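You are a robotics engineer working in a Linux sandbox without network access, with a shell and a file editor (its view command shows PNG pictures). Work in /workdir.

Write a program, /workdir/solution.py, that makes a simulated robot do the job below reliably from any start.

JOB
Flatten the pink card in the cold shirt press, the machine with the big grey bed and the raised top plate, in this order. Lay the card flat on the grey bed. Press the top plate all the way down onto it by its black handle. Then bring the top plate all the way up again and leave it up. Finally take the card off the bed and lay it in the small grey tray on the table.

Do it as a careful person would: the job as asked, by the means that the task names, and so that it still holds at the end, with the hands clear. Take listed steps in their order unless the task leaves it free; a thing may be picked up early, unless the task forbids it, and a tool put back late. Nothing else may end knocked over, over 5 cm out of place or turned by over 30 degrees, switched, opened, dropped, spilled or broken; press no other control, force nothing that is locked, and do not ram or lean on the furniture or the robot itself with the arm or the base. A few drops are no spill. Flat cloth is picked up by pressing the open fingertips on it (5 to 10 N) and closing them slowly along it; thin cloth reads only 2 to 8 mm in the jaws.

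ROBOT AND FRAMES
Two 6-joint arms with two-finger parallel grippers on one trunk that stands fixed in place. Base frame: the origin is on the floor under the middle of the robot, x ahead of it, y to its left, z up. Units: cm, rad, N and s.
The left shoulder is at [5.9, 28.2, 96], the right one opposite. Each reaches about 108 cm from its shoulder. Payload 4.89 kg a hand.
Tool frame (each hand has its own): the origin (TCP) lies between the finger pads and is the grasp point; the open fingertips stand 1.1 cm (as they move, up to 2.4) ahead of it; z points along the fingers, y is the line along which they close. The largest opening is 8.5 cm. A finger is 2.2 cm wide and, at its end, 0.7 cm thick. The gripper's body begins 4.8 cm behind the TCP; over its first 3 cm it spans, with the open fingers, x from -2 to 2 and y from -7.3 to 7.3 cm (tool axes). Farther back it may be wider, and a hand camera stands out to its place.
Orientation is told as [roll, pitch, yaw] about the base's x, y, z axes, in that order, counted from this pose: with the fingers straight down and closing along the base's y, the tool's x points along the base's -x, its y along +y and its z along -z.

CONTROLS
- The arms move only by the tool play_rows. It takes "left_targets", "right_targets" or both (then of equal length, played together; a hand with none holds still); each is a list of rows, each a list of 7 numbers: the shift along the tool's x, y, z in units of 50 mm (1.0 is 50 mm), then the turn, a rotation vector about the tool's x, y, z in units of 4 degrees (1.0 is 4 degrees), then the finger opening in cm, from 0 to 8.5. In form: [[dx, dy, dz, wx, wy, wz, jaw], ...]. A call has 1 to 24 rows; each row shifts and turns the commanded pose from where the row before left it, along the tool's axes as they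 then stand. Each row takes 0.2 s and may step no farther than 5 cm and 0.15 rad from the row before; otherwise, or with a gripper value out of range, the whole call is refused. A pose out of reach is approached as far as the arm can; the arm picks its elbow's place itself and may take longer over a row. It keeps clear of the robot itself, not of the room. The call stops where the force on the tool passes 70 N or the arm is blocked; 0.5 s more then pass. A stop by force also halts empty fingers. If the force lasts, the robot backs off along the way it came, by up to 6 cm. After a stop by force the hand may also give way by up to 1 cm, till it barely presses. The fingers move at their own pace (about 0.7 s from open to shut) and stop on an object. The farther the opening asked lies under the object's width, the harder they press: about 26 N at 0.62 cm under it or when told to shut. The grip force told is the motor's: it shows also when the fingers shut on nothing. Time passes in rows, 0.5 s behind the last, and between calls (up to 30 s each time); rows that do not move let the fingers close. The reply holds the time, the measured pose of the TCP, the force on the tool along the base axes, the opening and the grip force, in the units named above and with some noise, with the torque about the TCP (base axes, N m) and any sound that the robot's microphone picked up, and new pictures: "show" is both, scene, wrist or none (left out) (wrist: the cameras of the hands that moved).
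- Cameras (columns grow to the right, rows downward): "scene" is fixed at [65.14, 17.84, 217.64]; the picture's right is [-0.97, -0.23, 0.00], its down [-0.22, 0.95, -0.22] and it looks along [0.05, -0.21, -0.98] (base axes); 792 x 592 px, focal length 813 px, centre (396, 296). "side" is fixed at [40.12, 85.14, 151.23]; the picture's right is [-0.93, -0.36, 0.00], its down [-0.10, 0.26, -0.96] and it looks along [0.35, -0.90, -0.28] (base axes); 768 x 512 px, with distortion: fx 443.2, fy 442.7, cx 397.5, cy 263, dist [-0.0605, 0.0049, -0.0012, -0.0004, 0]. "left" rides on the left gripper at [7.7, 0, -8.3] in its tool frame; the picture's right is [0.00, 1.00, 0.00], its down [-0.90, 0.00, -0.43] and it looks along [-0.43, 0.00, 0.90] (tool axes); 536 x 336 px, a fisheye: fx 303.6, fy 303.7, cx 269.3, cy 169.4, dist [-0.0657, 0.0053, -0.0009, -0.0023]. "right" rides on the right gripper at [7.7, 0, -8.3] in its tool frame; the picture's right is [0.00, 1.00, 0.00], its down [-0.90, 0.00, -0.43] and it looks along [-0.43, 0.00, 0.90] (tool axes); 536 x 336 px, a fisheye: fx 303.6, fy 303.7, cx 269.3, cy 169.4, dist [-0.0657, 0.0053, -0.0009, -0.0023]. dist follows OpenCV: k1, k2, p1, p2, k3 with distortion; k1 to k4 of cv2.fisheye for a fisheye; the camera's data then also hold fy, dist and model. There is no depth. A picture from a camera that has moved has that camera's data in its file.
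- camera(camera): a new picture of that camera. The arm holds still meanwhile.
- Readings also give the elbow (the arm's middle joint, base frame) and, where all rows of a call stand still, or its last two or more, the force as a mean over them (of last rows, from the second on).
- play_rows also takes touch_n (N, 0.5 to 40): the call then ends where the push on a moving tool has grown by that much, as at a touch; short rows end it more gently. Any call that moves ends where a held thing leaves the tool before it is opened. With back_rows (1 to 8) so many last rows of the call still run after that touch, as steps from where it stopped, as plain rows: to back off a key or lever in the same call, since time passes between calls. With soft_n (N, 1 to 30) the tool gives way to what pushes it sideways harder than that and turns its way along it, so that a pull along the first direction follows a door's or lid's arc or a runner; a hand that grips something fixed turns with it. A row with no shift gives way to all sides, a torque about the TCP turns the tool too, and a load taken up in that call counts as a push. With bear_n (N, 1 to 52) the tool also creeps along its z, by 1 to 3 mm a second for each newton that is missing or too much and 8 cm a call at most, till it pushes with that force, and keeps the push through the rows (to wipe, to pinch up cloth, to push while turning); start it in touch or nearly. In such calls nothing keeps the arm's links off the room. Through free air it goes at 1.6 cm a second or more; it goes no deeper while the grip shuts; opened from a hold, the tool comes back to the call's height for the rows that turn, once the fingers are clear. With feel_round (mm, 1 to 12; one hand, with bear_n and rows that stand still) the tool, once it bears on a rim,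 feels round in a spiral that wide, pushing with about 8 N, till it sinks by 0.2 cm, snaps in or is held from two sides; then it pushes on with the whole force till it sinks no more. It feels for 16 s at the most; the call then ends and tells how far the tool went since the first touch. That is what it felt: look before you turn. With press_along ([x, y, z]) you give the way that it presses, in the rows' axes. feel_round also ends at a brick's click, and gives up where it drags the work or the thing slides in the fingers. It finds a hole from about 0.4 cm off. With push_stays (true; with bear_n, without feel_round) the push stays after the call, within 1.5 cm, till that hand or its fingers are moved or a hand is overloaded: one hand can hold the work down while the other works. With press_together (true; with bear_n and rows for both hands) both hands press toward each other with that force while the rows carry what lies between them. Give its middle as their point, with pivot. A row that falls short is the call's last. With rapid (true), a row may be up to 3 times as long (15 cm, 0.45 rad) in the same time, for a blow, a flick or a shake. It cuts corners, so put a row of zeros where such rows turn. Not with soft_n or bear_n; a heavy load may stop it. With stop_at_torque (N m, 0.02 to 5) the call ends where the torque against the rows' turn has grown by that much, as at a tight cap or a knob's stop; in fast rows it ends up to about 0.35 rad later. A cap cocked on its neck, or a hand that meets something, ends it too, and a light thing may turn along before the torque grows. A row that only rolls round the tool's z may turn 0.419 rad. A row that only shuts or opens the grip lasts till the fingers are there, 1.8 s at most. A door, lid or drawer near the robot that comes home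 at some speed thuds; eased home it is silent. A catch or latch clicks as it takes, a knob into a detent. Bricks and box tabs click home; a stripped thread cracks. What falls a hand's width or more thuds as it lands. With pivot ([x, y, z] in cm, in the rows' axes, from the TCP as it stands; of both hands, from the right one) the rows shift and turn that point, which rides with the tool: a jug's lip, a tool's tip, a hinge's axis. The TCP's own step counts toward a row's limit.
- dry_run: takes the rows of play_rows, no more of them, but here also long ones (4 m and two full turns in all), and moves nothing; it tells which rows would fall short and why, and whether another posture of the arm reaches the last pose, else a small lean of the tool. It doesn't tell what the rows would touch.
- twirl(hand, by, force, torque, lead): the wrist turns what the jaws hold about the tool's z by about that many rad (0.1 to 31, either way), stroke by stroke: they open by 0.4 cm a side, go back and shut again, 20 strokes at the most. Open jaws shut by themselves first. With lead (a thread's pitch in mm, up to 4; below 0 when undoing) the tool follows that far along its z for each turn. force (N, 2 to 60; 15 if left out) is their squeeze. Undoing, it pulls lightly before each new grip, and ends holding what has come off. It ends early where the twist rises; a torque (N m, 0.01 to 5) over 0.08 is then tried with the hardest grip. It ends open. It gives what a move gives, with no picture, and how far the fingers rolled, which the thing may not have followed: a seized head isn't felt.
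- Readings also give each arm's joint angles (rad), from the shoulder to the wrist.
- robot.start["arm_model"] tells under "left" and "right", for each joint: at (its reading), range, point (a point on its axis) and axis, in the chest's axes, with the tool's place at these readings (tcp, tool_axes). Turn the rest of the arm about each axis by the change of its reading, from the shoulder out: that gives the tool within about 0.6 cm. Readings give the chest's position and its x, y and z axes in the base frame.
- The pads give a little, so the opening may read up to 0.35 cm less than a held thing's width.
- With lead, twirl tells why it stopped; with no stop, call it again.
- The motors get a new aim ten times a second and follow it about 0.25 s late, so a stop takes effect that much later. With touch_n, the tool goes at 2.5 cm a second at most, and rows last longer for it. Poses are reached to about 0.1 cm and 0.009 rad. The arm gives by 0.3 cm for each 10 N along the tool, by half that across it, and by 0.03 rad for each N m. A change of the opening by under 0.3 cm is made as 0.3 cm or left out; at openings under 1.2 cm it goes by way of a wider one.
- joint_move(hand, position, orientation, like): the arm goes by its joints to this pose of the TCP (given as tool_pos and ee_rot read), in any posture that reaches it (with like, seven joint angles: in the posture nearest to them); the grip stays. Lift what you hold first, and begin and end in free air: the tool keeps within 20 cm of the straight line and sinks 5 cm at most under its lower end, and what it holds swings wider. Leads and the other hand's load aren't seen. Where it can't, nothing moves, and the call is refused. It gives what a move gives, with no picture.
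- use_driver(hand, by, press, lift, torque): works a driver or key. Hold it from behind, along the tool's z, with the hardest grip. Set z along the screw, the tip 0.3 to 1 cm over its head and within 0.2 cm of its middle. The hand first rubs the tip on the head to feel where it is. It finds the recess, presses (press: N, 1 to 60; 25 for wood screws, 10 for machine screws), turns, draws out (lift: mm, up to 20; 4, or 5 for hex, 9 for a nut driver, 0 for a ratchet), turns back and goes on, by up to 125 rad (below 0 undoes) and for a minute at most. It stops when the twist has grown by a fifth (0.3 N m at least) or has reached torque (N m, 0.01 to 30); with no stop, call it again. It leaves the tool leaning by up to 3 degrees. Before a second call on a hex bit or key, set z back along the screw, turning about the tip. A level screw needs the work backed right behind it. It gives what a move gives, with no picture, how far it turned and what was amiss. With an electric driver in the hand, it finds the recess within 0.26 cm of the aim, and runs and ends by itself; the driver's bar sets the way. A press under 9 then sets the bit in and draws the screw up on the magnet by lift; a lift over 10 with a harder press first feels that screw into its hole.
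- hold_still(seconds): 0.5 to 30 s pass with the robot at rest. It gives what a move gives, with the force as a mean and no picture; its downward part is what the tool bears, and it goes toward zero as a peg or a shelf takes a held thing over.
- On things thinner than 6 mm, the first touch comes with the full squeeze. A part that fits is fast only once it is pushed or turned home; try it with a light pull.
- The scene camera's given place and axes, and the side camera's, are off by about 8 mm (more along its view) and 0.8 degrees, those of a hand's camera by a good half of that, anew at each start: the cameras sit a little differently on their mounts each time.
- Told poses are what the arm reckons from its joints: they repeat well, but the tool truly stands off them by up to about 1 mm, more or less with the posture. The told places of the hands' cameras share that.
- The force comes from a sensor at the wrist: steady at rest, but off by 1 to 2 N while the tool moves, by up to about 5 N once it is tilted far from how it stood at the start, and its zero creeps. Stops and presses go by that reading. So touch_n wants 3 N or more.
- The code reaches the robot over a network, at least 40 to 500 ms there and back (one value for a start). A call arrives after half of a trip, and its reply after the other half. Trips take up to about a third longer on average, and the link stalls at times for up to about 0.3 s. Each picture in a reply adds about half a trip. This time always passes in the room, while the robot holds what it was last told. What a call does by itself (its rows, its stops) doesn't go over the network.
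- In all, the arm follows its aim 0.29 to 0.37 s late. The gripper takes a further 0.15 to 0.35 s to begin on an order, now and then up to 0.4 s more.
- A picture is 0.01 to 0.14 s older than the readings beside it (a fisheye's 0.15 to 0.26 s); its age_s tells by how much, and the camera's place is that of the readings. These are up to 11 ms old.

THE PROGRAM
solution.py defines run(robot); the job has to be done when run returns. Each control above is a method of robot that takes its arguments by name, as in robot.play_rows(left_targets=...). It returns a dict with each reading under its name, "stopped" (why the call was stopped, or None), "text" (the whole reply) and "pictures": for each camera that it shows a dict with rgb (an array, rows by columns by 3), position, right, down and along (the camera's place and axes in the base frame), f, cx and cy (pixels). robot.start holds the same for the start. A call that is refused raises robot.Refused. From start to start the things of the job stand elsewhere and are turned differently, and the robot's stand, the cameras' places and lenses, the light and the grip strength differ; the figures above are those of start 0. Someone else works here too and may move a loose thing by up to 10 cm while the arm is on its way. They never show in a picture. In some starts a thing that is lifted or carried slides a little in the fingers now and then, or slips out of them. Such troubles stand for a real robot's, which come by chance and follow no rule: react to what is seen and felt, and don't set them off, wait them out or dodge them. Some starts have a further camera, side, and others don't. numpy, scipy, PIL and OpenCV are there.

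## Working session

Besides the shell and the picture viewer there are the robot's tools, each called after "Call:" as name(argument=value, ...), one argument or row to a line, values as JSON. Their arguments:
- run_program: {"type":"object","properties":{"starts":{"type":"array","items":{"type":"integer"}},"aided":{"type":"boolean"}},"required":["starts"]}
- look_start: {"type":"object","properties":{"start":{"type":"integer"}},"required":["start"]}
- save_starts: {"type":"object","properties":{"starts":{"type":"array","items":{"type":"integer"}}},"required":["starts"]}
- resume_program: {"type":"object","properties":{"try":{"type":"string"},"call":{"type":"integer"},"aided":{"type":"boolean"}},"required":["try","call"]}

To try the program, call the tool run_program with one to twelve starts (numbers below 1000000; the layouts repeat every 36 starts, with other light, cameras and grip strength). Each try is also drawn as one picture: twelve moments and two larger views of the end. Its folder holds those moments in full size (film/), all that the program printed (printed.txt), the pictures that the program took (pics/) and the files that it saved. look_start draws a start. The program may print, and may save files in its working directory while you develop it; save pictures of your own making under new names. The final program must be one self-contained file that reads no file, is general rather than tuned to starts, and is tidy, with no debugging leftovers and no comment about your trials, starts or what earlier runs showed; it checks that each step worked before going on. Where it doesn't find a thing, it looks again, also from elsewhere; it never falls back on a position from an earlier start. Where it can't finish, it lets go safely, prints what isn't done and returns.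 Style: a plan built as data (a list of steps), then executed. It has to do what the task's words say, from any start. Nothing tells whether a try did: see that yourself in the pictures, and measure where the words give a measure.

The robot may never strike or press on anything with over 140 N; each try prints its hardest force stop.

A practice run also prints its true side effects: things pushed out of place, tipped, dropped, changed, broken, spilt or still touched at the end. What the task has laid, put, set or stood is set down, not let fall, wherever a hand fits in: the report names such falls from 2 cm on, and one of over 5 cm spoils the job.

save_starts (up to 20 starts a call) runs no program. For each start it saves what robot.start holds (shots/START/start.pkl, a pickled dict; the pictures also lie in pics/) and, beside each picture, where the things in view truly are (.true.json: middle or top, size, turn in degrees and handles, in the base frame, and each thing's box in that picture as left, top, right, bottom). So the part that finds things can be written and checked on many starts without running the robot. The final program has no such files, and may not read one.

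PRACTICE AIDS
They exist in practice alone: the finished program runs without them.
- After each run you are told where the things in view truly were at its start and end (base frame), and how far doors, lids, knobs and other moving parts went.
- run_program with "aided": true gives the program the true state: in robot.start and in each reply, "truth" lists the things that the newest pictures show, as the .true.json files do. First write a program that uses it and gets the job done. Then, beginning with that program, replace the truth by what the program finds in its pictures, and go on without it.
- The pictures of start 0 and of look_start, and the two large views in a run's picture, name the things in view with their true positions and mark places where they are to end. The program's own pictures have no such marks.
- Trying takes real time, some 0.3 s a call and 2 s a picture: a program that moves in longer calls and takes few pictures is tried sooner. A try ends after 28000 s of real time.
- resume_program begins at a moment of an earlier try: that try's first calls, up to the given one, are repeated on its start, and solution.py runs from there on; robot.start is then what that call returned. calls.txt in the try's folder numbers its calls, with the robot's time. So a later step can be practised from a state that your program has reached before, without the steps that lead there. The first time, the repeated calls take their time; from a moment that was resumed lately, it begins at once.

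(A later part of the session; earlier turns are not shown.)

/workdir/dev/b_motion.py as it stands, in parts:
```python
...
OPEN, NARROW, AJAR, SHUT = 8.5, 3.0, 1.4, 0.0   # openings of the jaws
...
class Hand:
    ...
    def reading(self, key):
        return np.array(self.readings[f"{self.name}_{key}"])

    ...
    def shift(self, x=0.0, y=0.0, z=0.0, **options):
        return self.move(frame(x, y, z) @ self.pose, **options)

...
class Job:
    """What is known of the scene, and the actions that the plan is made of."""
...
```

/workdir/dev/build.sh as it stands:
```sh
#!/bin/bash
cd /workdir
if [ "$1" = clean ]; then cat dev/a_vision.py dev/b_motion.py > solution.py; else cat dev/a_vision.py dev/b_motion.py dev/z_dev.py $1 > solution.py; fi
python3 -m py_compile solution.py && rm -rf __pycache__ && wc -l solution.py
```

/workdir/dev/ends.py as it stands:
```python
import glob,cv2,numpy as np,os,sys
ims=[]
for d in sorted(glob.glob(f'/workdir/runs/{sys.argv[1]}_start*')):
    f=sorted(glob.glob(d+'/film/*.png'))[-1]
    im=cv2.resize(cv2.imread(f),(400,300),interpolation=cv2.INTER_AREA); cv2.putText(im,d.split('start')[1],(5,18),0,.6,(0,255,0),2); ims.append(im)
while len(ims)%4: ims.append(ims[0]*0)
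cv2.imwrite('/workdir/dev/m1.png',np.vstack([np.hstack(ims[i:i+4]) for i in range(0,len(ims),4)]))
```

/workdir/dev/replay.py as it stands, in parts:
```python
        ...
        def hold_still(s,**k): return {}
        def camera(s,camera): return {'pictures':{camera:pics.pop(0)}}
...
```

```bash
cd /workdir && sed -n '72,91p' runs/036_start332618/calls.txt | cut -c1-200; cat dev/test_resume.py; cat dev/z_dev.py | head -60
```

```text
72 140.6 s play_rows
73 142.1 s play_rows
74 145.8 s play_rows
75 146.9 s play_rows
76 149.5 s play_rows
77 151.0 s play_rows
78 152.1 s play_rows
79 153.4 s play_rows
80 158.9 s play_rows
81 162.8 s play_rows
82 163.9 s hold_still
83 163.9 s camera
84 166.2 s play_rows
85 167.2 s hold_still
86 167.3 s camera
87 171.5 s play_rows
88 172.4 s play_rows
89 176.5 s play_rows
90 177.6 s hold_still
91 177.7 s camera
# test harness: resume with the fixed things taken from the truth
def run(robot):
    spy = _Spy(robot); job = Job(spy); _JOB.append(job)
    spy.camera(camera="scene"); T = _true()
    job.table, job.bed, job.tray = T["table"], T["bed"], T["tray"]
    job.hinge = job.bed @ frame(HINGE_BACK, 0, HINGE_UP); job.card = frame(*T["card"][:3, 3])
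    try: print(perform(job, PLAN[1].actions), perform(job, [PLAN[1].check]))
    finally: pickle.dump(_VIEWS, open("views.pkl", "wb"))


# ---------------------------------------------------------------- DEV ONLY
import pickle, functools, traceback
np.set_printoptions(precision=2, suppress=True, linewidth=220)
_F = open("log.txt", "w"); _VIEWS = []; _TRUTH = {}; _STACK = []; _JOB = []
def _log(*a): print(*a, file=_F, flush=True)
class _Spy:
    def __init__(s, robot):
        s._r = robot; s.start = robot.start; s.Refused = robot.Refused; s.n = 0; s._take(robot.start)
    def _take(s, r):
        for t in r.get("truth") or []: _TRUTH[t["name"] + ("/top" if "top" in t else "")] = t
    def __getattr__(s, name):
        def call(**kw):
            r = getattr(s._r, name)(**kw); s.n += 1; s._take(r); where = _STACK[-1] if _STACK else ""
            if name == "camera":
                j = _JOB[0]
                _VIEWS.append(dict(tag=f"{s.n}", where=where, cam=kw["camera"], pic=r["pictures"][kw["camera"]], truth=dict(_TRUTH), mount=j.mount.copy(), left=j.left.pose, right=j.right.pose))
                _log(f"#{s.n} {where} CAM {kw['camera']}")
            elif name != "hold_still":
                h = "right" if "right_targets" in kw or kw.get("hand") == "right" else "left"
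                extra = [l for l in r["text"].split("\n") if not l.startswith(("time", "left_", "right_", "chest", "stopped", "stops so far")) and "joints allow" not in l]
                st = r["stopped"] or ""
                opts = {k: v for k, v in kw.items() if k in ("touch_n", "bear_n")}
                o = "left" if h == "right" else "right"
                both = f" {o}F={np.array(r[o + '_wrist_force'])}" if where in ("free_catch", "turn_plate") and o + "_wrist_force" in r else ""
                _log(f"#{s.n} {where} t={r['time']:.0f} {h[0]} p={np.array(r[h + '_tool_pos'])} F={np.array(r[h + '_wrist_force'])} gap={r[h + '_finger_gap']} g={r[h + '_gripper_force']}{both}", *opts.items(), "TOUCH" if "as much as" in st else st, *extra)
            return r
        return call
def _true():
    o = {}
    k = _TRUTH.get("tape log card")
    if k: o["card"] = frame(k["centre"][0], k["centre"][1], k["centre"][2] + 0.14, yaw=k["yaw"] + 90)
    k = _TRUTH.get("blank badge tray")
    if k: o["tray"] = frame(k["centre"][0], k["centre"][1], k["centre"][2] + 1, yaw=k["yaw"] + 90)
    k = _TRUTH.get("shirt press bed/top")
    if k: o["bed"] = frame(*np.array(k["top"]) - [17, 0, 0]); o["table"] = o["bed"] @ frame(-14, 0, -9)
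    return o
_SHOW = dict(find_card_and_table="card table", find_bed="bed table", find_tray="tray", find_card="card", check_in_tray="tray", hover_over_tray="held", find_handle="plate", check_plate_down="plate", spot_card="")
def _wrap(name, f):
    @functools.wraps(f)
    def g(self, *a, **k):
        if not _JOB: _JOB.append(self)
        _STACK.append(name)
        try: res = f(self, *a, **k)
        except Setback as e: _log("SETBACK", name, e); raise
        finally: _STACK.pop()
        T = _true()
        for what in _SHOW.get(name, "").split():
            if what == "plate": _log("   == plate %.2f" % self.plate, "true", _TRUTH.get("shirt press platen", {}).get("now")); continue
            est = self.right.pose @ self.held if what == "held" else getattr(self, what)
            if est is None: continue
            t = T.get("card" if what == "held" else what)
            _log("   ==", what, np.array(offset(np.eye(4), est)), "err", None if t is None else np.array(offset(t, est)), ("flat", bool(self.lies_flat()), "tilt %.0f true" % tilt(est), _TRUTH.get("tape log card", {}).get("tilt")) if name == "find_card" else "")
        if name == "spot_card": _log("   ==", name, res[:3, 3])
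        if name in ("grip_card", "hover_over_tray"): _log("   == inhand", np.array(offset(inv(level(RIGHT, 0)), self.held)))
        return res
    return g
for _n, _f in list(vars(Job).items()):
    if callable(_f) and not _n.startswith("_") and _n not in ("travel", "look", "carry", "handle_pose", "felt_angle", "tray_floor", "in_tray", "lane", "lies_flat", "sweep"):
```

```bash
cd /workdir && cat > dev/test_slip.py <<'EOF'

# test harness: go on from the moment before the card is carried over the bed's edge
def run(robot):
    job = Job(robot); job.right.jaw = SHUT
    def state(tag):
        r = robot.camera(camera="scene"); job.readings.update(robot.hold_still(seconds=0.5))
        T = {t["name"] + ("/top" if "top" in t else ""): t for t in r["truth"]}
        k = T.get("tape log card"); b = T.get("shirt press bed/top")
        print(tag, "tcp", job.right.reading("tool_pos"), "F", job.right.reading("wrist_force"), "gap", job.right.reading("finger_gap"),
              "card", k and (k["centre"], k["tilt"], k["yaw"]), "bed", b and b["top"])
    state("before")
    for i in range(8):
        try: job.right.shift(x=1.0, step=0.5)
        except Setback as e: print("setback", e)
        state(f"+{i + 1} cm")
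EOF
cat dev/a_vision.py dev/b_motion.py dev/test_slip.py > solution.py
```

```text
(no output)
```

Call:
resume_program(
  try="036_start332618",
  call=76,
  aided=true,
)

```text
start 332618: the program ran to its end; ended at 171 s after 26 calls; force stops 0; side effects: none; picture: runs/037_start332618/film.png
truly, at the start (base frame, cm): tape log card middle [62.1, 9.1, 86.1], turned 47.0 degrees; shirt press bed top [87.0, 4.0, 95.0], turned -90.0 degrees; shirt press platen middle [95.1, 4.0, 117.4], turned to 55.0 degrees (shut 0.0, open 55.0); blank badge tray top [63.0, -15.0, 86.3], turned -90.0 degrees; old notes cassette middle [64.0, -32.0, 86.4], turned -85.0 degrees; blank badge tray middle [63.0, -15.0, 87.0], turned -90.0 degrees; badge press lever middle [92.5, -36.0, 126.8], turned to -0.0 degrees (shut 0.0, open 60.0); scrap tape reel middle [66.0, -49.0, 86.5], turned 15.0 degrees
truly, at the end (base frame, cm): tape log card middle [65.9, 5.5, 86.1], turned 90.0 degrees; shirt press bed top [87.0, 4.0, 95.0], turned -90.0 degrees; shirt press platen middle [95.1, 4.0, 117.4], turned to 55.0 degrees (shut 0.0, open 55.0); blank badge tray top [63.0, -15.0, 86.3], turned -90.0 degrees; blank badge tray middle [63.0, -15.0, 87.0], turned -90.0 degrees; old notes cassette middle [64.0, -32.0, 86.4], turned -85.0 degrees
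truly, parts that move: shirt press platen turns from 0 (shut) to 55 (open) degrees: 55 at the start, 55 to 55 on the way, 55 at the end; badge press lever turns from 0 (shut) to 60 (open) degrees: -0 at the start, -0 to -0 on the way, -0 at the end; badge press ram slides from 0 (shut) to 52 (open) mm: 0 at the start, 0 to 0 on the way, 0 at the end
before tcp [58.61  5.61 99.82] F [-0.3  2.2  1.5] gap 0.24 card ([62.1, 5.5, 98.2], 25, 90.0) bed [87.0, 4.0, 95.0]
+1 cm tcp [59.59  5.57 99.86] F [-0.1  2.1  1.6] gap 0.24 card ([63.1, 5.4, 98.1], 25, 90.0) bed [87.0, 4.0, 95.0]
+2 cm tcp [60.57  5.62 99.84] F [-0.5  2.6  1.5] gap 0.24 card ([64.0, 5.5, 98.2], 25, 90.0) bed [87.0, 4.0, 95.0]
setback stopped in row 3 (right hand): the held thing left the tool; the commanded pose is now the measured one
+3 cm tcp [61.56  5.63 99.86] F [-0.3  2.5  1.2] gap 0.0 card ([65.9, 5.5, 86.1], 0, 90.0) bed [87.0, 4.0, 95.0]
+4 cm tcp [62.54  5.62 99.83] F [-0.2  2.3  1.4] gap 0.0 card ([65.9, 5.5, 86.1], 0, 90.0) bed [87.0, 4.0, 95.0]
+5 cm tcp [63.53  5.59 99.87] F [-0.2  2.5  1.6] gap 0.0 card ([65.9, 5.5, 86.1], 0, 90.0) bed [87.0, 4.0, 95.0]
+6 cm tcp [64.56  5.65 99.87] F [-0.4  2.4  1.5] gap 0.0 card ([65.9, 5.5, 86.1], 0, 90.0) bed [87.0, 4.0, 95.0]
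+7 cm tcp [65.53  5.61 99.87] F [0.4 2.6 1.8] gap 0.0 card ([65.9, 5.5, 86.1], 0, 90.0) bed [87.0, 4.0, 95.0]
+8 cm tcp [66.52  5.63 99.86] F [-0.4  2.2  1.6] gap 0.0 card ([65.9, 5.5, 86.1], 0, 90.0) bed [87.0, 4.0, 95.0]
```

```bash
cd /workdir && dev/build.sh clean && cmp solution.py dev/final_v4.py && echo identical
```

```text
917 solution.py
identical
```

Call:
run_program(
  starts=[281140,586169,700938,438464,596757,789036,267901,824642,441749,163074,403267,629096],
)

```text
start 281140: the program ran to its end; ended at 335 s after 157 calls; force stops 0; side effects: none; picture: runs/038_start281140/film.png
truly, at the start (base frame, cm): tape log card middle [63.4, -0.5, 86.1], turned -68.0 degrees; shirt press bed top [87.0, -1.0, 95.0], turned -90.0 degrees; shirt press platen middle [95.1, -1.0, 117.4], turned to 55.0 degrees (shut 0.0, open 55.0); blank badge tray top [63.0, -20.0, 86.3], turned -90.0 degrees; blank badge tray middle [63.0, -20.0, 87.0], turned -90.0 degrees; old notes cassette middle [64.0, -37.0, 86.4], turned -85.0 degrees; badge press lever middle [92.5, -41.0, 126.8], turned to -0.0 degrees (shut 0.0, open 60.0)
truly, at the end (base frame, cm): tape log card middle [62.9, -20.0, 86.4], turned -91.0 degrees; shirt press bed top [87.0, -1.0, 95.0], turned -90.0 degrees; shirt press platen middle [95.1, -1.0, 117.4], turned to 55.0 degrees (shut 0.0, open 55.0); blank badge tray top [63.0, -20.0, 86.3], turned -90.0 degrees; old notes cassette middle [64.0, -37.0, 86.4], turned -85.0 degrees; blank badge tray middle [63.0, -20.0, 87.0], turned -90.0 degrees; scrap tape reel middle [66.0, -54.0, 86.5], turned 15.0 degrees
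truly, parts that move: shirt press platen turns from 0 (shut) to 55 (open) degrees: 55 at the start, 0.2 to 55 on the way, 55 at the end; badge press lever turns from 0 (shut) to 60 (open) degrees: -0 at the start, -0 to -0 on the way, -0 at the end; badge press ram slides from 0 (shut) to 52 (open) mm: 0 at the start, 0 to 0 on the way, 0 at the end; shirt press switch turns from 0 (shut) to 50 (open) degrees: -0 at the start, -0 to -0 on the way, -0 at the end
Done: the card was pressed and lies in the tray.

start 586169: the program ran to its end; ended at 344 s after 159 calls; force stops 0; side effects: none; picture: runs/038_start586169/film.png
truly, at the start (base frame, cm): tape log card middle [62.4, 2.6, 86.1], turned -153.0 degrees; shirt press bed top [87.0, -1.0, 95.0], turned -90.0 degrees; shirt press platen middle [95.1, -1.0, 117.4], turned to 55.0 degrees (shut 0.0, open 55.0); blank badge tray top [63.0, -20.0, 86.3], turned -90.0 degrees; blank badge tray middle [63.0, -20.0, 87.0], turned -90.0 degrees; old notes cassette middle [64.0, -37.0, 86.4], turned -85.0 degrees; badge press lever middle [92.5, -41.0, 126.8], turned to -0.0 degrees (shut 0.0, open 60.0)
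truly, at the end (base frame, cm): tape log card middle [63.2, -19.8, 86.4], turned -90.0 degrees; shirt press bed top [87.0, -1.0, 95.0], turned -90.0 degrees; shirt press platen middle [95.1, -1.0, 117.4], turned to 55.0 degrees (shut 0.0, open 55.0); blank badge tray top [63.0, -20.0, 86.3], turned -90.0 degrees; old notes cassette middle [64.0, -37.0, 86.4], turned -85.0 degrees; blank badge tray middle [63.0, -20.0, 87.0], turned -90.0 degrees; scrap tape reel middle [66.0, -54.0, 86.5], turned 15.0 degrees
truly, parts that move: shirt press platen turns from 0 (shut) to 55 (open) degrees: 55 at the start, 0.2 to 55 on the way, 55 at the end; badge press lever turns from 0 (shut) to 60 (open) degrees: -0 at the start, -0 to -0 on the way, -0 at the end; badge press ram slides from 0 (shut) to 52 (open) mm: 0 at the start, 0 to 0 on the way, 0 at the end; shirt press switch turns from 0 (shut) to 50 (open) degrees: -0 at the start, -0 to -0 on the way, -0 at the end
Done: the card was pressed and lies in the tray.

start 700938: the program ran to its end; ended at 369 s after 159 calls; force stops 0; side effects: none; picture: runs/038_start700938/film.png
truly, at the start (base frame, cm): tape log card middle [59.3, -3.7, 86.1], turned 82.0 degrees; shirt press bed top [87.0, -1.0, 95.0], turned -90.0 degrees; shirt press platen middle [95.1, -1.0, 117.4], turned to 55.0 degrees (shut 0.0, open 55.0); blank badge tray top [63.0, -20.0, 86.3], turned -90.0 degrees; blank badge tray middle [63.0, -20.0, 87.0], turned -90.0 degrees; old notes cassette middle [64.0, -37.0, 86.4], turned -85.0 degrees; badge press lever middle [92.5, -41.0, 126.8], turned to -0.0 degrees (shut 0.0, open 60.0)
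truly, at the end (base frame, cm): tape log card middle [62.8, -19.8, 86.4], turned 88.0 degrees; shirt press bed top [87.0, -1.0, 95.0], turned -90.0 degrees; shirt press platen middle [95.1, -1.0, 117.4], turned to 55.0 degrees (shut 0.0, open 55.0); blank badge tray top [63.1, -20.0, 86.3], turned -90.0 degrees; old notes cassette middle [64.0, -37.0, 86.4], turned -85.0 degrees; blank badge tray middle [63.1, -20.0, 87.0], turned -90.0 degrees; scrap tape reel middle [66.0, -54.0, 86.5], turned 15.0 degrees
truly, parts that move: shirt press platen turns from 0 (shut) to 55 (open) degrees: 55 at the start, 0.2 to 55 on the way, 55 at the end; badge press lever turns from 0 (shut) to 60 (open) degrees: -0 at the start, -0 to -0 on the way, -0 at the end; badge press ram slides from 0 (shut) to 52 (open) mm: 0 at the start, 0 to 0 on the way, 0 at the end; shirt press switch turns from 0 (shut) to 50 (open) degrees: -0 at the start, -0 to -0 on the way, -0 at the end
Done: the card was pressed and lies in the tray.

start 438464: the program ran to its end; ended at 381 s after 160 calls; force stops 0; side effects: none; picture: runs/038_start438464/film.png
truly, at the start (base frame, cm): tape log card middle [61.6, -3.2, 86.1], turned 57.0 degrees; shirt press bed top [87.0, -1.0, 95.0], turned -90.0 degrees; shirt press platen middle [95.1, -1.0, 117.4], turned to 55.0 degrees (shut 0.0, open 55.0); blank badge tray top [63.0, -20.0, 86.3], turned -90.0 degrees; blank badge tray middle [63.0, -20.0, 87.0], turned -90.0 degrees; old notes cassette middle [64.0, -37.0, 86.4], turned -85.0 degrees; badge press lever middle [92.5, -41.0, 126.8], turned to -0.0 degrees (shut 0.0, open 60.0)
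truly, at the end (base frame, cm): tape log card middle [63.0, -19.8, 86.4], turned 91.0 degrees; shirt press bed top [87.0, -1.0, 95.0], turned -90.0 degrees; shirt press platen middle [95.1, -1.0, 117.4], turned to 55.0 degrees (shut 0.0, open 55.0); blank badge tray top [63.0, -20.0, 86.3], turned -90.0 degrees; old notes cassette middle [64.0, -37.0, 86.4], turned -85.0 degrees; blank badge tray middle [63.0, -20.0, 87.0], turned -90.0 degrees; scrap tape reel middle [66.0, -54.0, 86.5], turned 15.0 degrees
truly, parts that move: shirt press platen turns from 0 (shut) to 55 (open) degrees: 55 at the start, 0.2 to 55 on the way, 55 at the end; badge press lever turns from 0 (shut) to 60 (open) degrees: -0 at the start, -0 to -0 on the way, -0 at the end; shirt press switch turns from 0 (shut) to 50 (open) degrees: -0 at the start, -0 to -0 on the way, -0 at the end; badge press ram slides from 0 (shut) to 52 (open) mm: 0 at the start, 0 to 0 on the way, 0 at the end
Done: the card was pressed and lies in the tray.

start 596757: the program ran to its end; ended at 410 s after 179 calls; force stops 0; side effects: none; picture: runs/038_start596757/film.png
truly, at the start (base frame, cm): tape log card middle [62.8, 0.7, 86.1], turned -134.0 degrees; shirt press bed top [87.0, -1.0, 95.0], turned -90.0 degrees; shirt press platen middle [95.1, -1.0, 117.4], turned to 55.0 degrees (shut 0.0, open 55.0); blank badge tray top [63.0, -20.0, 86.3], turned -90.0 degrees; blank badge tray middle [63.0, -20.0, 87.0], turned -90.0 degrees; old notes cassette middle [64.0, -37.0, 86.4], turned -85.0 degrees; badge press lever middle [92.5, -41.0, 126.8], turned to -0.0 degrees (shut 0.0, open 60.0)
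truly, at the end (base frame, cm): tape log card middle [63.0, -19.9, 86.4], turned -89.0 degrees; shirt press bed top [87.0, -1.0, 95.0], turned -90.0 degrees; shirt press platen middle [95.1, -1.0, 117.4], turned to 55.0 degrees (shut 0.0, open 55.0); blank badge tray top [63.1, -19.9, 86.3], turned -90.0 degrees; old notes cassette middle [64.0, -37.0, 86.4], turned -85.0 degrees; blank badge tray middle [63.1, -19.9, 87.0], turned -90.0 degrees; scrap tape reel middle [66.0, -54.0, 86.5], turned 15.0 degrees
truly, parts that move: shirt press platen turns from 0 (shut) to 55 (open) degrees: 55 at the start, 0.2 to 55 on the way, 55 at the end; badge press lever turns from 0 (shut) to 60 (open) degrees: -0 at the start, -0 to -0 on the way, -0 at the end; badge press ram slides from 0 (shut) to 52 (open) mm: 0 at the start, 0 to 0 on the way, 0 at the end; shirt press switch turns from 0 (shut) to 50 (open) degrees: -0 at the start, -0 to -0 on the way, -0 at the end
Done: the card was pressed and lies in the tray.

start 789036: the program ran to its end; ended at 354 s after 146 calls; force stops 0; side effects: none; picture: runs/038_start789036/film.png
truly, at the start (base frame, cm): tape log card middle [61.5, 2.3, 86.1], turned -122.0 degrees; shirt press bed top [87.0, 4.0, 95.0], turned -90.0 degrees; shirt press platen middle [95.1, 4.0, 117.4], turned to 55.0 degrees (shut 0.0, open 55.0); blank badge tray top [63.0, -15.0, 86.3], turned -90.0 degrees; old notes cassette middle [64.0, -32.0, 86.4], turned -85.0 degrees; blank badge tray middle [63.0, -15.0, 87.0], turned -90.0 degrees; badge press lever middle [92.5, -36.0, 126.8], turned to -0.0 degrees (shut 0.0, open 60.0); scrap tape reel middle [66.0, -49.0, 86.5], turned 15.0 degrees
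truly, at the end (base frame, cm): tape log card middle [63.1, -15.0, 86.4], turned -91.0 degrees; shirt press bed top [87.0, 4.0, 95.0], turned -90.0 degrees; shirt press platen middle [95.1, 4.0, 117.4], turned to 55.0 degrees (shut 0.0, open 55.0); blank badge tray top [63.0, -15.0, 86.3], turned -90.0 degrees; old notes cassette middle [64.0, -32.0, 86.4], turned -85.0 degrees; scrap tape reel middle [66.0, -49.0, 86.5], turned 15.0 degrees; blank badge tray middle [63.0, -15.0, 87.0], turned -90.0 degrees; bulk eraser switch middle [76.0, -59.0, 90.3], turned to -0.0 degrees (shut 0.0, open 50.0)
truly, parts that move: shirt press platen turns from 0 (shut) to 55 (open) degrees: 55 at the start, 0.2 to 55 on the way, 55 at the end; badge press lever turns from 0 (shut) to 60 (open) degrees: -0 at the start, -0 to -0 on the way, -0 at the end; badge press ram slides from 0 (shut) to 52 (open) mm: 0 at the start, 0 to 0 on the way, 0 at the end; shirt press switch turns from 0 (shut) to 50 (open) degrees: -0 at the start, -0 to -0 on the way, -0 at the end; bulk eraser switch turns from 0 (shut) to 50 (open) degrees: -0 at the start, -0 to -0 on the way, -0 at the end
Done: the card was pressed and lies in the tray.

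start 267901: the program ran to its end; ended at 310 s after 144 calls; force stops 0; side effects: none; picture: runs/038_start267901/film.png
truly, at the start (base frame, cm): tape log card middle [61.9, 2.4, 86.1], turned -29.0 degrees; shirt press bed top [87.0, 4.0, 95.0], turned -90.0 degrees; shirt press platen middle [95.1, 4.0, 117.4], turned to 55.0 degrees (shut 0.0, open 55.0); blank badge tray top [63.0, -15.0, 86.3], turned -90.0 degrees; old notes cassette middle [64.0, -32.0, 86.4], turned -85.0 degrees; blank badge tray middle [63.0, -15.0, 87.0], turned -90.0 degrees; badge press lever middle [92.5, -36.0, 126.8], turned to -0.0 degrees (shut 0.0, open 60.0); scrap tape reel middle [66.0, -49.0, 86.5], turned 15.0 degrees
truly, at the end (base frame, cm): tape log card middle [63.2, -15.0, 86.4], turned -89.0 degrees; shirt press bed top [87.0, 4.0, 95.0], turned -90.0 degrees; shirt press platen middle [95.1, 4.0, 117.4], turned to 55.0 degrees (shut 0.0, open 55.0); blank badge tray top [63.0, -15.0, 86.3], turned -90.0 degrees; old notes cassette middle [64.0, -32.0, 86.4], turned -85.0 degrees; scrap tape reel middle [66.0, -49.0, 86.5], turned 15.0 degrees; blank badge tray middle [63.0, -15.0, 87.0], turned -90.0 degrees; bulk eraser switch middle [76.0, -59.0, 90.3], turned to -0.0 degrees (shut 0.0, open 50.0)
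truly, parts that move: shirt press platen turns from 0 (shut) to 55 (open) degrees: 55 at the start, 0.2 to 55 on the way, 55 at the end; badge press lever turns from 0 (shut) to 60 (open) degrees: -0 at the start, -0 to -0 on the way, -0 at the end; bulk eraser switch turns from 0 (shut) to 50 (open) degrees: -0 at the start, -0 to -0 on the way, -0 at the end; shirt press switch turns from 0 (shut) to 50 (open) degrees: -0 at the start, -0 to -0 on the way, -0 at the end; badge press ram slides from 0 (shut) to 52 (open) mm: 0 at the start, 0 to 0 on the way, 0 at the end
Done: the card was pressed and lies in the tray.

start 824642: the program ran to its end; ended at 347 s after 158 calls; force stops 0; side effects: none; picture: runs/038_start824642/film.png
truly, at the start (base frame, cm): tape log card middle [62.2, 10.6, 86.1], turned 17.0 degrees; shirt press bed top [87.0, 4.0, 95.0], turned -90.0 degrees; shirt press platen middle [95.1, 4.0, 117.4], turned to 55.0 degrees (shut 0.0, open 55.0); blank badge tray top [63.0, -15.0, 86.3], turned -90.0 degrees; old notes cassette middle [64.0, -32.0, 86.4], turned -85.0 degrees; blank badge tray middle [63.0, -15.0, 87.0], turned -90.0 degrees; badge press lever middle [92.5, -36.0, 126.8], turned to -0.0 degrees (shut 0.0, open 60.0); scrap tape reel middle [66.0, -49.0, 86.5], turned 15.0 degrees
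truly, at the end (base frame, cm): tape log card middle [63.1, -14.9, 86.4], turned 90.0 degrees; shirt press bed top [87.0, 4.0, 95.0], turned -90.0 degrees; shirt press platen middle [95.1, 4.0, 117.4], turned to 55.0 degrees (shut 0.0, open 55.0); blank badge tray top [63.1, -15.0, 86.3], turned -90.0 degrees; old notes cassette middle [64.0, -32.0, 86.4], turned -85.0 degrees; scrap tape reel middle [66.0, -49.0, 86.5], turned 15.0 degrees; blank badge tray middle [63.1, -15.0, 87.0], turned -90.0 degrees
truly, parts that move: shirt press platen turns from 0 (shut) to 55 (open) degrees: 55 at the start, 0.2 to 55 on the way, 55 at the end; badge press lever turns from 0 (shut) to 60 (open) degrees: -0 at the start, -0 to -0 on the way, -0 at the end; shirt press switch turns from 0 (shut) to 50 (open) degrees: -0 at the start, -0 to -0 on the way, -0 at the end; badge press ram slides from 0 (shut) to 52 (open) mm: 0 at the start, 0 to 0 on the way, 0 at the end; bulk eraser switch turns from 0 (shut) to 50 (open) degrees: -0 at the start, -0 to -0 on the way, -0 at the end
Done: the card was pressed and lies in the tray.

start 441749: the program ran to its end; ended at 388 s after 157 calls; force stops 0; side effects: none; picture: runs/038_start441749/film.png
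truly, at the start (base frame, cm): tape log card middle [61.8, 7.5, 86.1], turned 170.0 degrees; shirt press bed top [87.0, -1.0, 95.0], turned -90.0 degrees; shirt press platen middle [95.1, -1.0, 117.4], turned to 55.0 degrees (shut 0.0, open 55.0); blank badge tray top [63.0, -20.0, 86.3], turned -90.0 degrees; blank badge tray middle [63.0, -20.0, 87.0], turned -90.0 degrees; old notes cassette middle [64.0, -37.0, 86.4], turned -85.0 degrees; badge press lever middle [92.5, -41.0, 126.8], turned to -0.0 degrees (shut 0.0, open 60.0)
truly, at the end (base frame, cm): tape log card middle [62.9, -19.8, 86.4], turned 91.0 degrees; shirt press bed top [87.0, -1.0, 95.0], turned -90.0 degrees; shirt press platen middle [95.1, -1.0, 117.4], turned to 55.0 degrees (shut 0.0, open 55.0); blank badge tray top [63.0, -20.0, 86.3], turned -90.0 degrees; old notes cassette middle [64.0, -37.0, 86.4], turned -85.0 degrees; blank badge tray middle [63.0, -20.0, 87.0], turned -90.0 degrees; scrap tape reel middle [66.0, -54.0, 86.5], turned 15.0 degrees
truly, parts that move: shirt press platen turns from 0 (shut) to 55 (open) degrees: 55 at the start, 0.2 to 55 on the way, 55 at the end; badge press lever turns from 0 (shut) to 60 (open) degrees: -0 at the start, -0 to -0 on the way, -0 at the end; shirt press switch turns from 0 (shut) to 50 (open) degrees: -0 at the start, -0 to -0 on the way, -0 at the end; badge press ram slides from 0 (shut) to 52 (open) mm: 0 at the start, 0 to 0 on the way, 0 at the end
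Done: the card was pressed and lies in the tray.

start 163074: the program ran to its end; ended at 355 s after 159 calls; force stops 0; side effects: none; picture: runs/038_start163074/film.png
truly, at the start (base frame, cm): tape log card middle [60.1, -3.8, 86.1], turned 80.0 degrees; shirt press bed top [87.0, -1.0, 95.0], turned -90.0 degrees; shirt press platen middle [95.1, -1.0, 117.4], turned to 55.0 degrees (shut 0.0, open 55.0); blank badge tray top [63.0, -20.0, 86.3], turned -90.0 degrees; blank badge tray middle [63.0, -20.0, 87.0], turned -90.0 degrees; old notes cassette middle [64.0, -37.0, 86.4], turned -85.0 degrees; badge press lever middle [92.5, -41.0, 126.8], turned to -0.0 degrees (shut 0.0, open 60.0)
truly, at the end (base frame, cm): tape log card middle [63.1, -19.8, 86.4], turned 90.0 degrees; shirt press bed top [87.0, -1.0, 95.0], turned -90.0 degrees; shirt press platen middle [95.1, -1.0, 117.4], turned to 55.0 degrees (shut 0.0, open 55.0); blank badge tray top [63.1, -20.0, 86.3], turned -90.0 degrees; old notes cassette middle [64.0, -37.0, 86.4], turned -85.0 degrees; blank badge tray middle [63.1, -20.0, 87.0], turned -90.0 degrees; scrap tape reel middle [66.0, -54.0, 86.5], turned 15.0 degrees
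truly, parts that move: shirt press platen turns from 0 (shut) to 55 (open) degrees: 55 at the start, 0.2 to 55 on the way, 55 at the end; badge press lever turns from 0 (shut) to 60 (open) degrees: -0 at the start, -0 to -0 on the way, -0 at the end; badge press ram slides from 0 (shut) to 52 (open) mm: 0 at the start, 0 to 0 on the way, 0 at the end; shirt press switch turns from 0 (shut) to 50 (open) degrees: -0 at the start, -0 to -0 on the way, -0 at the end
Done: the card was pressed and lies in the tray.

start 403267: the program ran to its end; ended at 341 s after 156 calls; force stops 0; side effects: none; picture: runs/038_start403267/film.png
truly, at the start (base frame, cm): tape log card middle [63.6, 0.6, 86.1], turned 0.0 degrees; shirt press bed top [87.0, 4.0, 95.0], turned -90.0 degrees; shirt press platen middle [95.1, 4.0, 117.4], turned to 55.0 degrees (shut 0.0, open 55.0); blank badge tray top [63.0, -15.0, 86.3], turned -90.0 degrees; old notes cassette middle [64.0, -32.0, 86.4], turned -85.0 degrees; blank badge tray middle [63.0, -15.0, 87.0], turned -90.0 degrees; badge press lever middle [92.5, -36.0, 126.8], turned to -0.0 degrees (shut 0.0, open 60.0); scrap tape reel middle [66.0, -49.0, 86.5], turned 15.0 degrees
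truly, at the end (base frame, cm): tape log card middle [63.1, -15.1, 86.4], turned 91.0 degrees; shirt press bed top [87.0, 4.0, 95.0], turned -90.0 degrees; shirt press platen middle [95.1, 4.0, 117.4], turned to 55.0 degrees (shut 0.0, open 55.0); blank badge tray top [63.1, -15.0, 86.3], turned -90.0 degrees; old notes cassette middle [64.0, -32.0, 86.4], turned -85.0 degrees; scrap tape reel middle [66.0, -49.0, 86.5], turned 15.0 degrees; blank badge tray middle [63.1, -15.0, 87.0], turned -90.0 degrees; bulk eraser switch middle [76.0, -59.0, 90.3], turned to -0.0 degrees (shut 0.0, open 50.0)
truly, parts that move: shirt press platen turns from 0 (shut) to 55 (open) degrees: 55 at the start, 0.2 to 55 on the way, 55 at the end; badge press lever turns from 0 (shut) to 60 (open) degrees: -0 at the start, -0 to -0 on the way, -0 at the end; bulk eraser switch turns from 0 (shut) to 50 (open) degrees: -0 at the start, -0 to -0 on the way, -0 at the end; badge press ram slides from 0 (shut) to 52 (open) mm: 0 at the start, 0 to 0 on the way, 0 at the end; shirt press switch turns from 0 (shut) to 50 (open) degrees: -0 at the start, -0 to -0 on the way, -0 at the end
Done: the card was pressed and lies in the tray.

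start 629096: the program ran to its end; ended at 334 s after 166 calls; force stops 0; side effects: none; picture: runs/038_start629096/film.png
truly, at the start (base frame, cm): tape log card middle [60.9, 7.1, 86.1], turned 61.0 degrees; shirt press bed top [87.0, 4.0, 95.0], turned -90.0 degrees; shirt press platen middle [95.1, 4.0, 117.4], turned to 55.0 degrees (shut 0.0, open 55.0); blank badge tray top [63.0, -15.0, 86.3], turned -90.0 degrees; old notes cassette middle [64.0, -32.0, 86.4], turned -85.0 degrees; blank badge tray middle [63.0, -15.0, 87.0], turned -90.0 degrees; badge press lever middle [92.5, -36.0, 126.8], turned to -0.0 degrees (shut 0.0, open 60.0); scrap tape reel middle [66.0, -49.0, 86.5], turned 15.0 degrees
truly, at the end (base frame, cm): tape log card middle [63.1, -15.0, 86.4], turned 90.0 degrees; shirt press bed top [87.0, 4.0, 95.0], turned -90.0 degrees; shirt press platen middle [95.1, 4.0, 117.4], turned to 55.0 degrees (shut 0.0, open 55.0); blank badge tray top [63.1, -15.0, 86.3], turned -90.0 degrees; old notes cassette middle [64.0, -32.0, 86.4], turned -85.0 degrees; scrap tape reel middle [66.0, -49.0, 86.5], turned 15.0 degrees; blank badge tray middle [63.1, -15.0, 87.0], turned -90.0 degrees; bulk eraser switch middle [76.0, -59.0, 90.3], turned to -0.0 degrees (shut 0.0, open 50.0)
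truly, parts that move: shirt press platen turns from 0 (shut) to 55 (open) degrees: 55 at the start, 0.2 to 55 on the way, 55 at the end; badge press lever turns from 0 (shut) to 60 (open) degrees: -0 at the start, -0 to -0 on the way, -0 at the end; bulk eraser switch turns from 0 (shut) to 50 (open) degrees: -0 at the start, -0 to -0 on the way, -0 at the end; shirt press switch turns from 0 (shut) to 50 (open) degrees: -0 at the start, -0 to -0 on the way, -0 at the end; badge press ram slides from 0 (shut) to 52 (open) mm: 0 at the start, 0 to 0 on the way, 0 at the end
Done: the card was pressed and lies in the tray.
```

```bash
cd /workdir && python3 dev/ends.py 038; cmp solution.py dev/final_v4.py && cmp solution.py runs/038_start629096/solution.py && echo "final file = tested file"; grep -nE "open\(|pickle|truth|start [0-9]|TODO|DEV|debug" solution.py; grep -n "print(" solution.py; awk 'length>100' solution.py; python3 -m pyflakes solution.py 2>&1 | head; cat runs/03[568]_start*/printed.txt | sort | uniq -c
```

```text
final file = tested file
901:        print(f"Setback in {action.__name__}: {setback}")
915:            print("Not done: " + "; ".join(rest.goal for rest in PLAN[index:]) + ".")
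917:    print("Done: the card was pressed and lies in the tray.")
python3.13: No module named pyflakes
     36 Done: the card was pressed and lies in the tray.
      3 Setback in check_on_bed: the card does not lie flat on the bed
      2 Setback in grip_card: the card was moved
      1 Setback in lay_on_bed: stopped in row 5 (right hand): the held thing left the tool; the commanded pose is now the measured one
```

View /workdir/dev/m1.png

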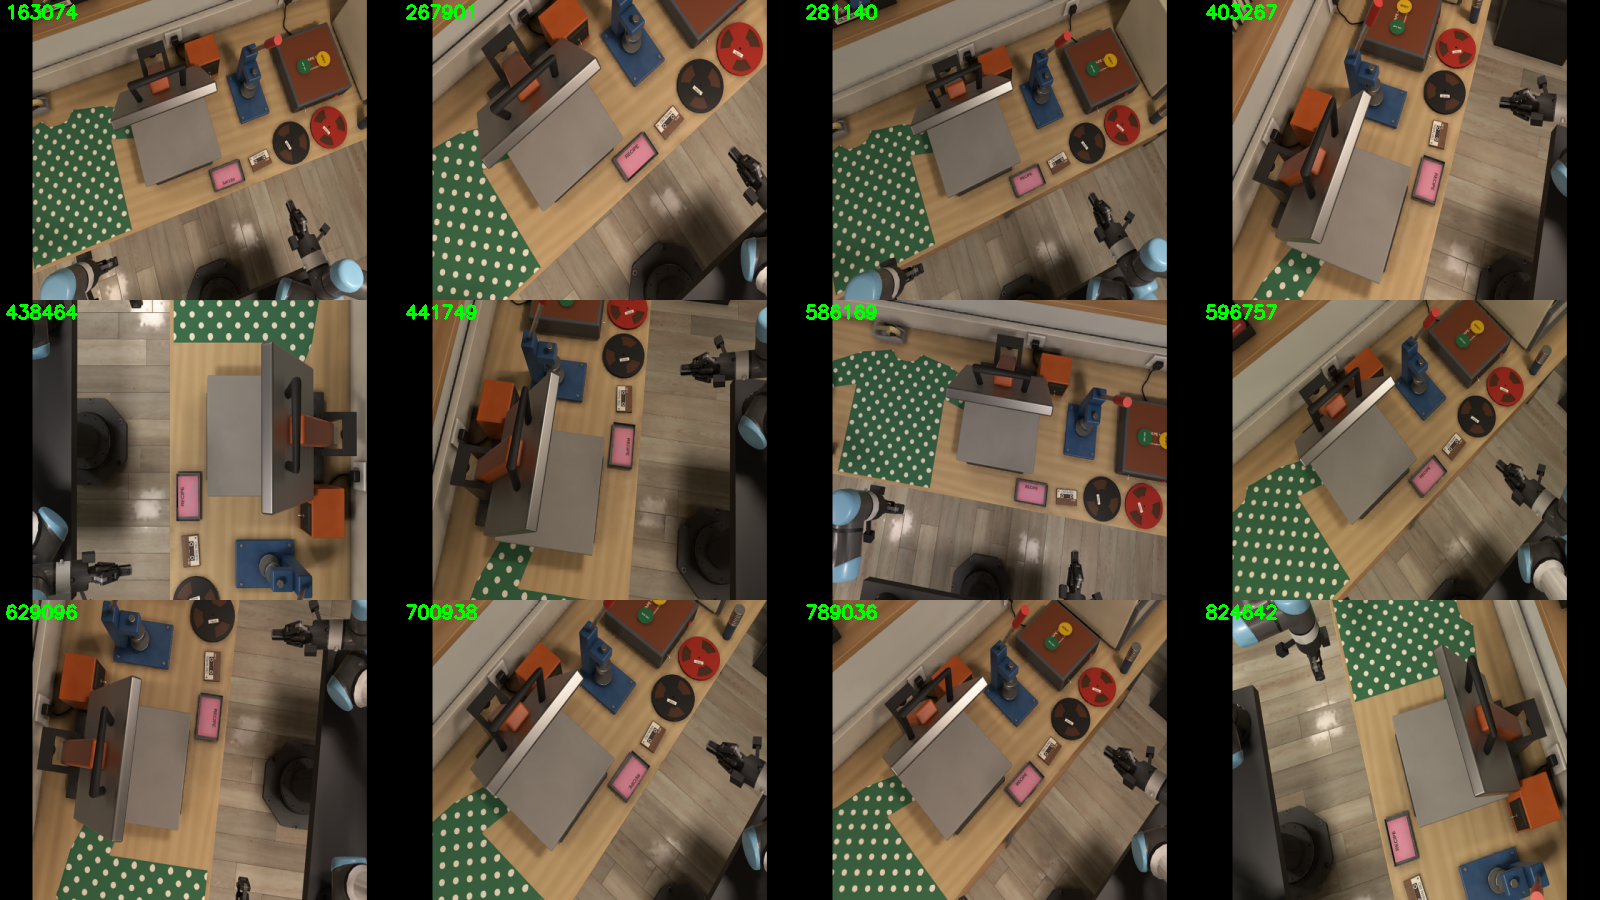

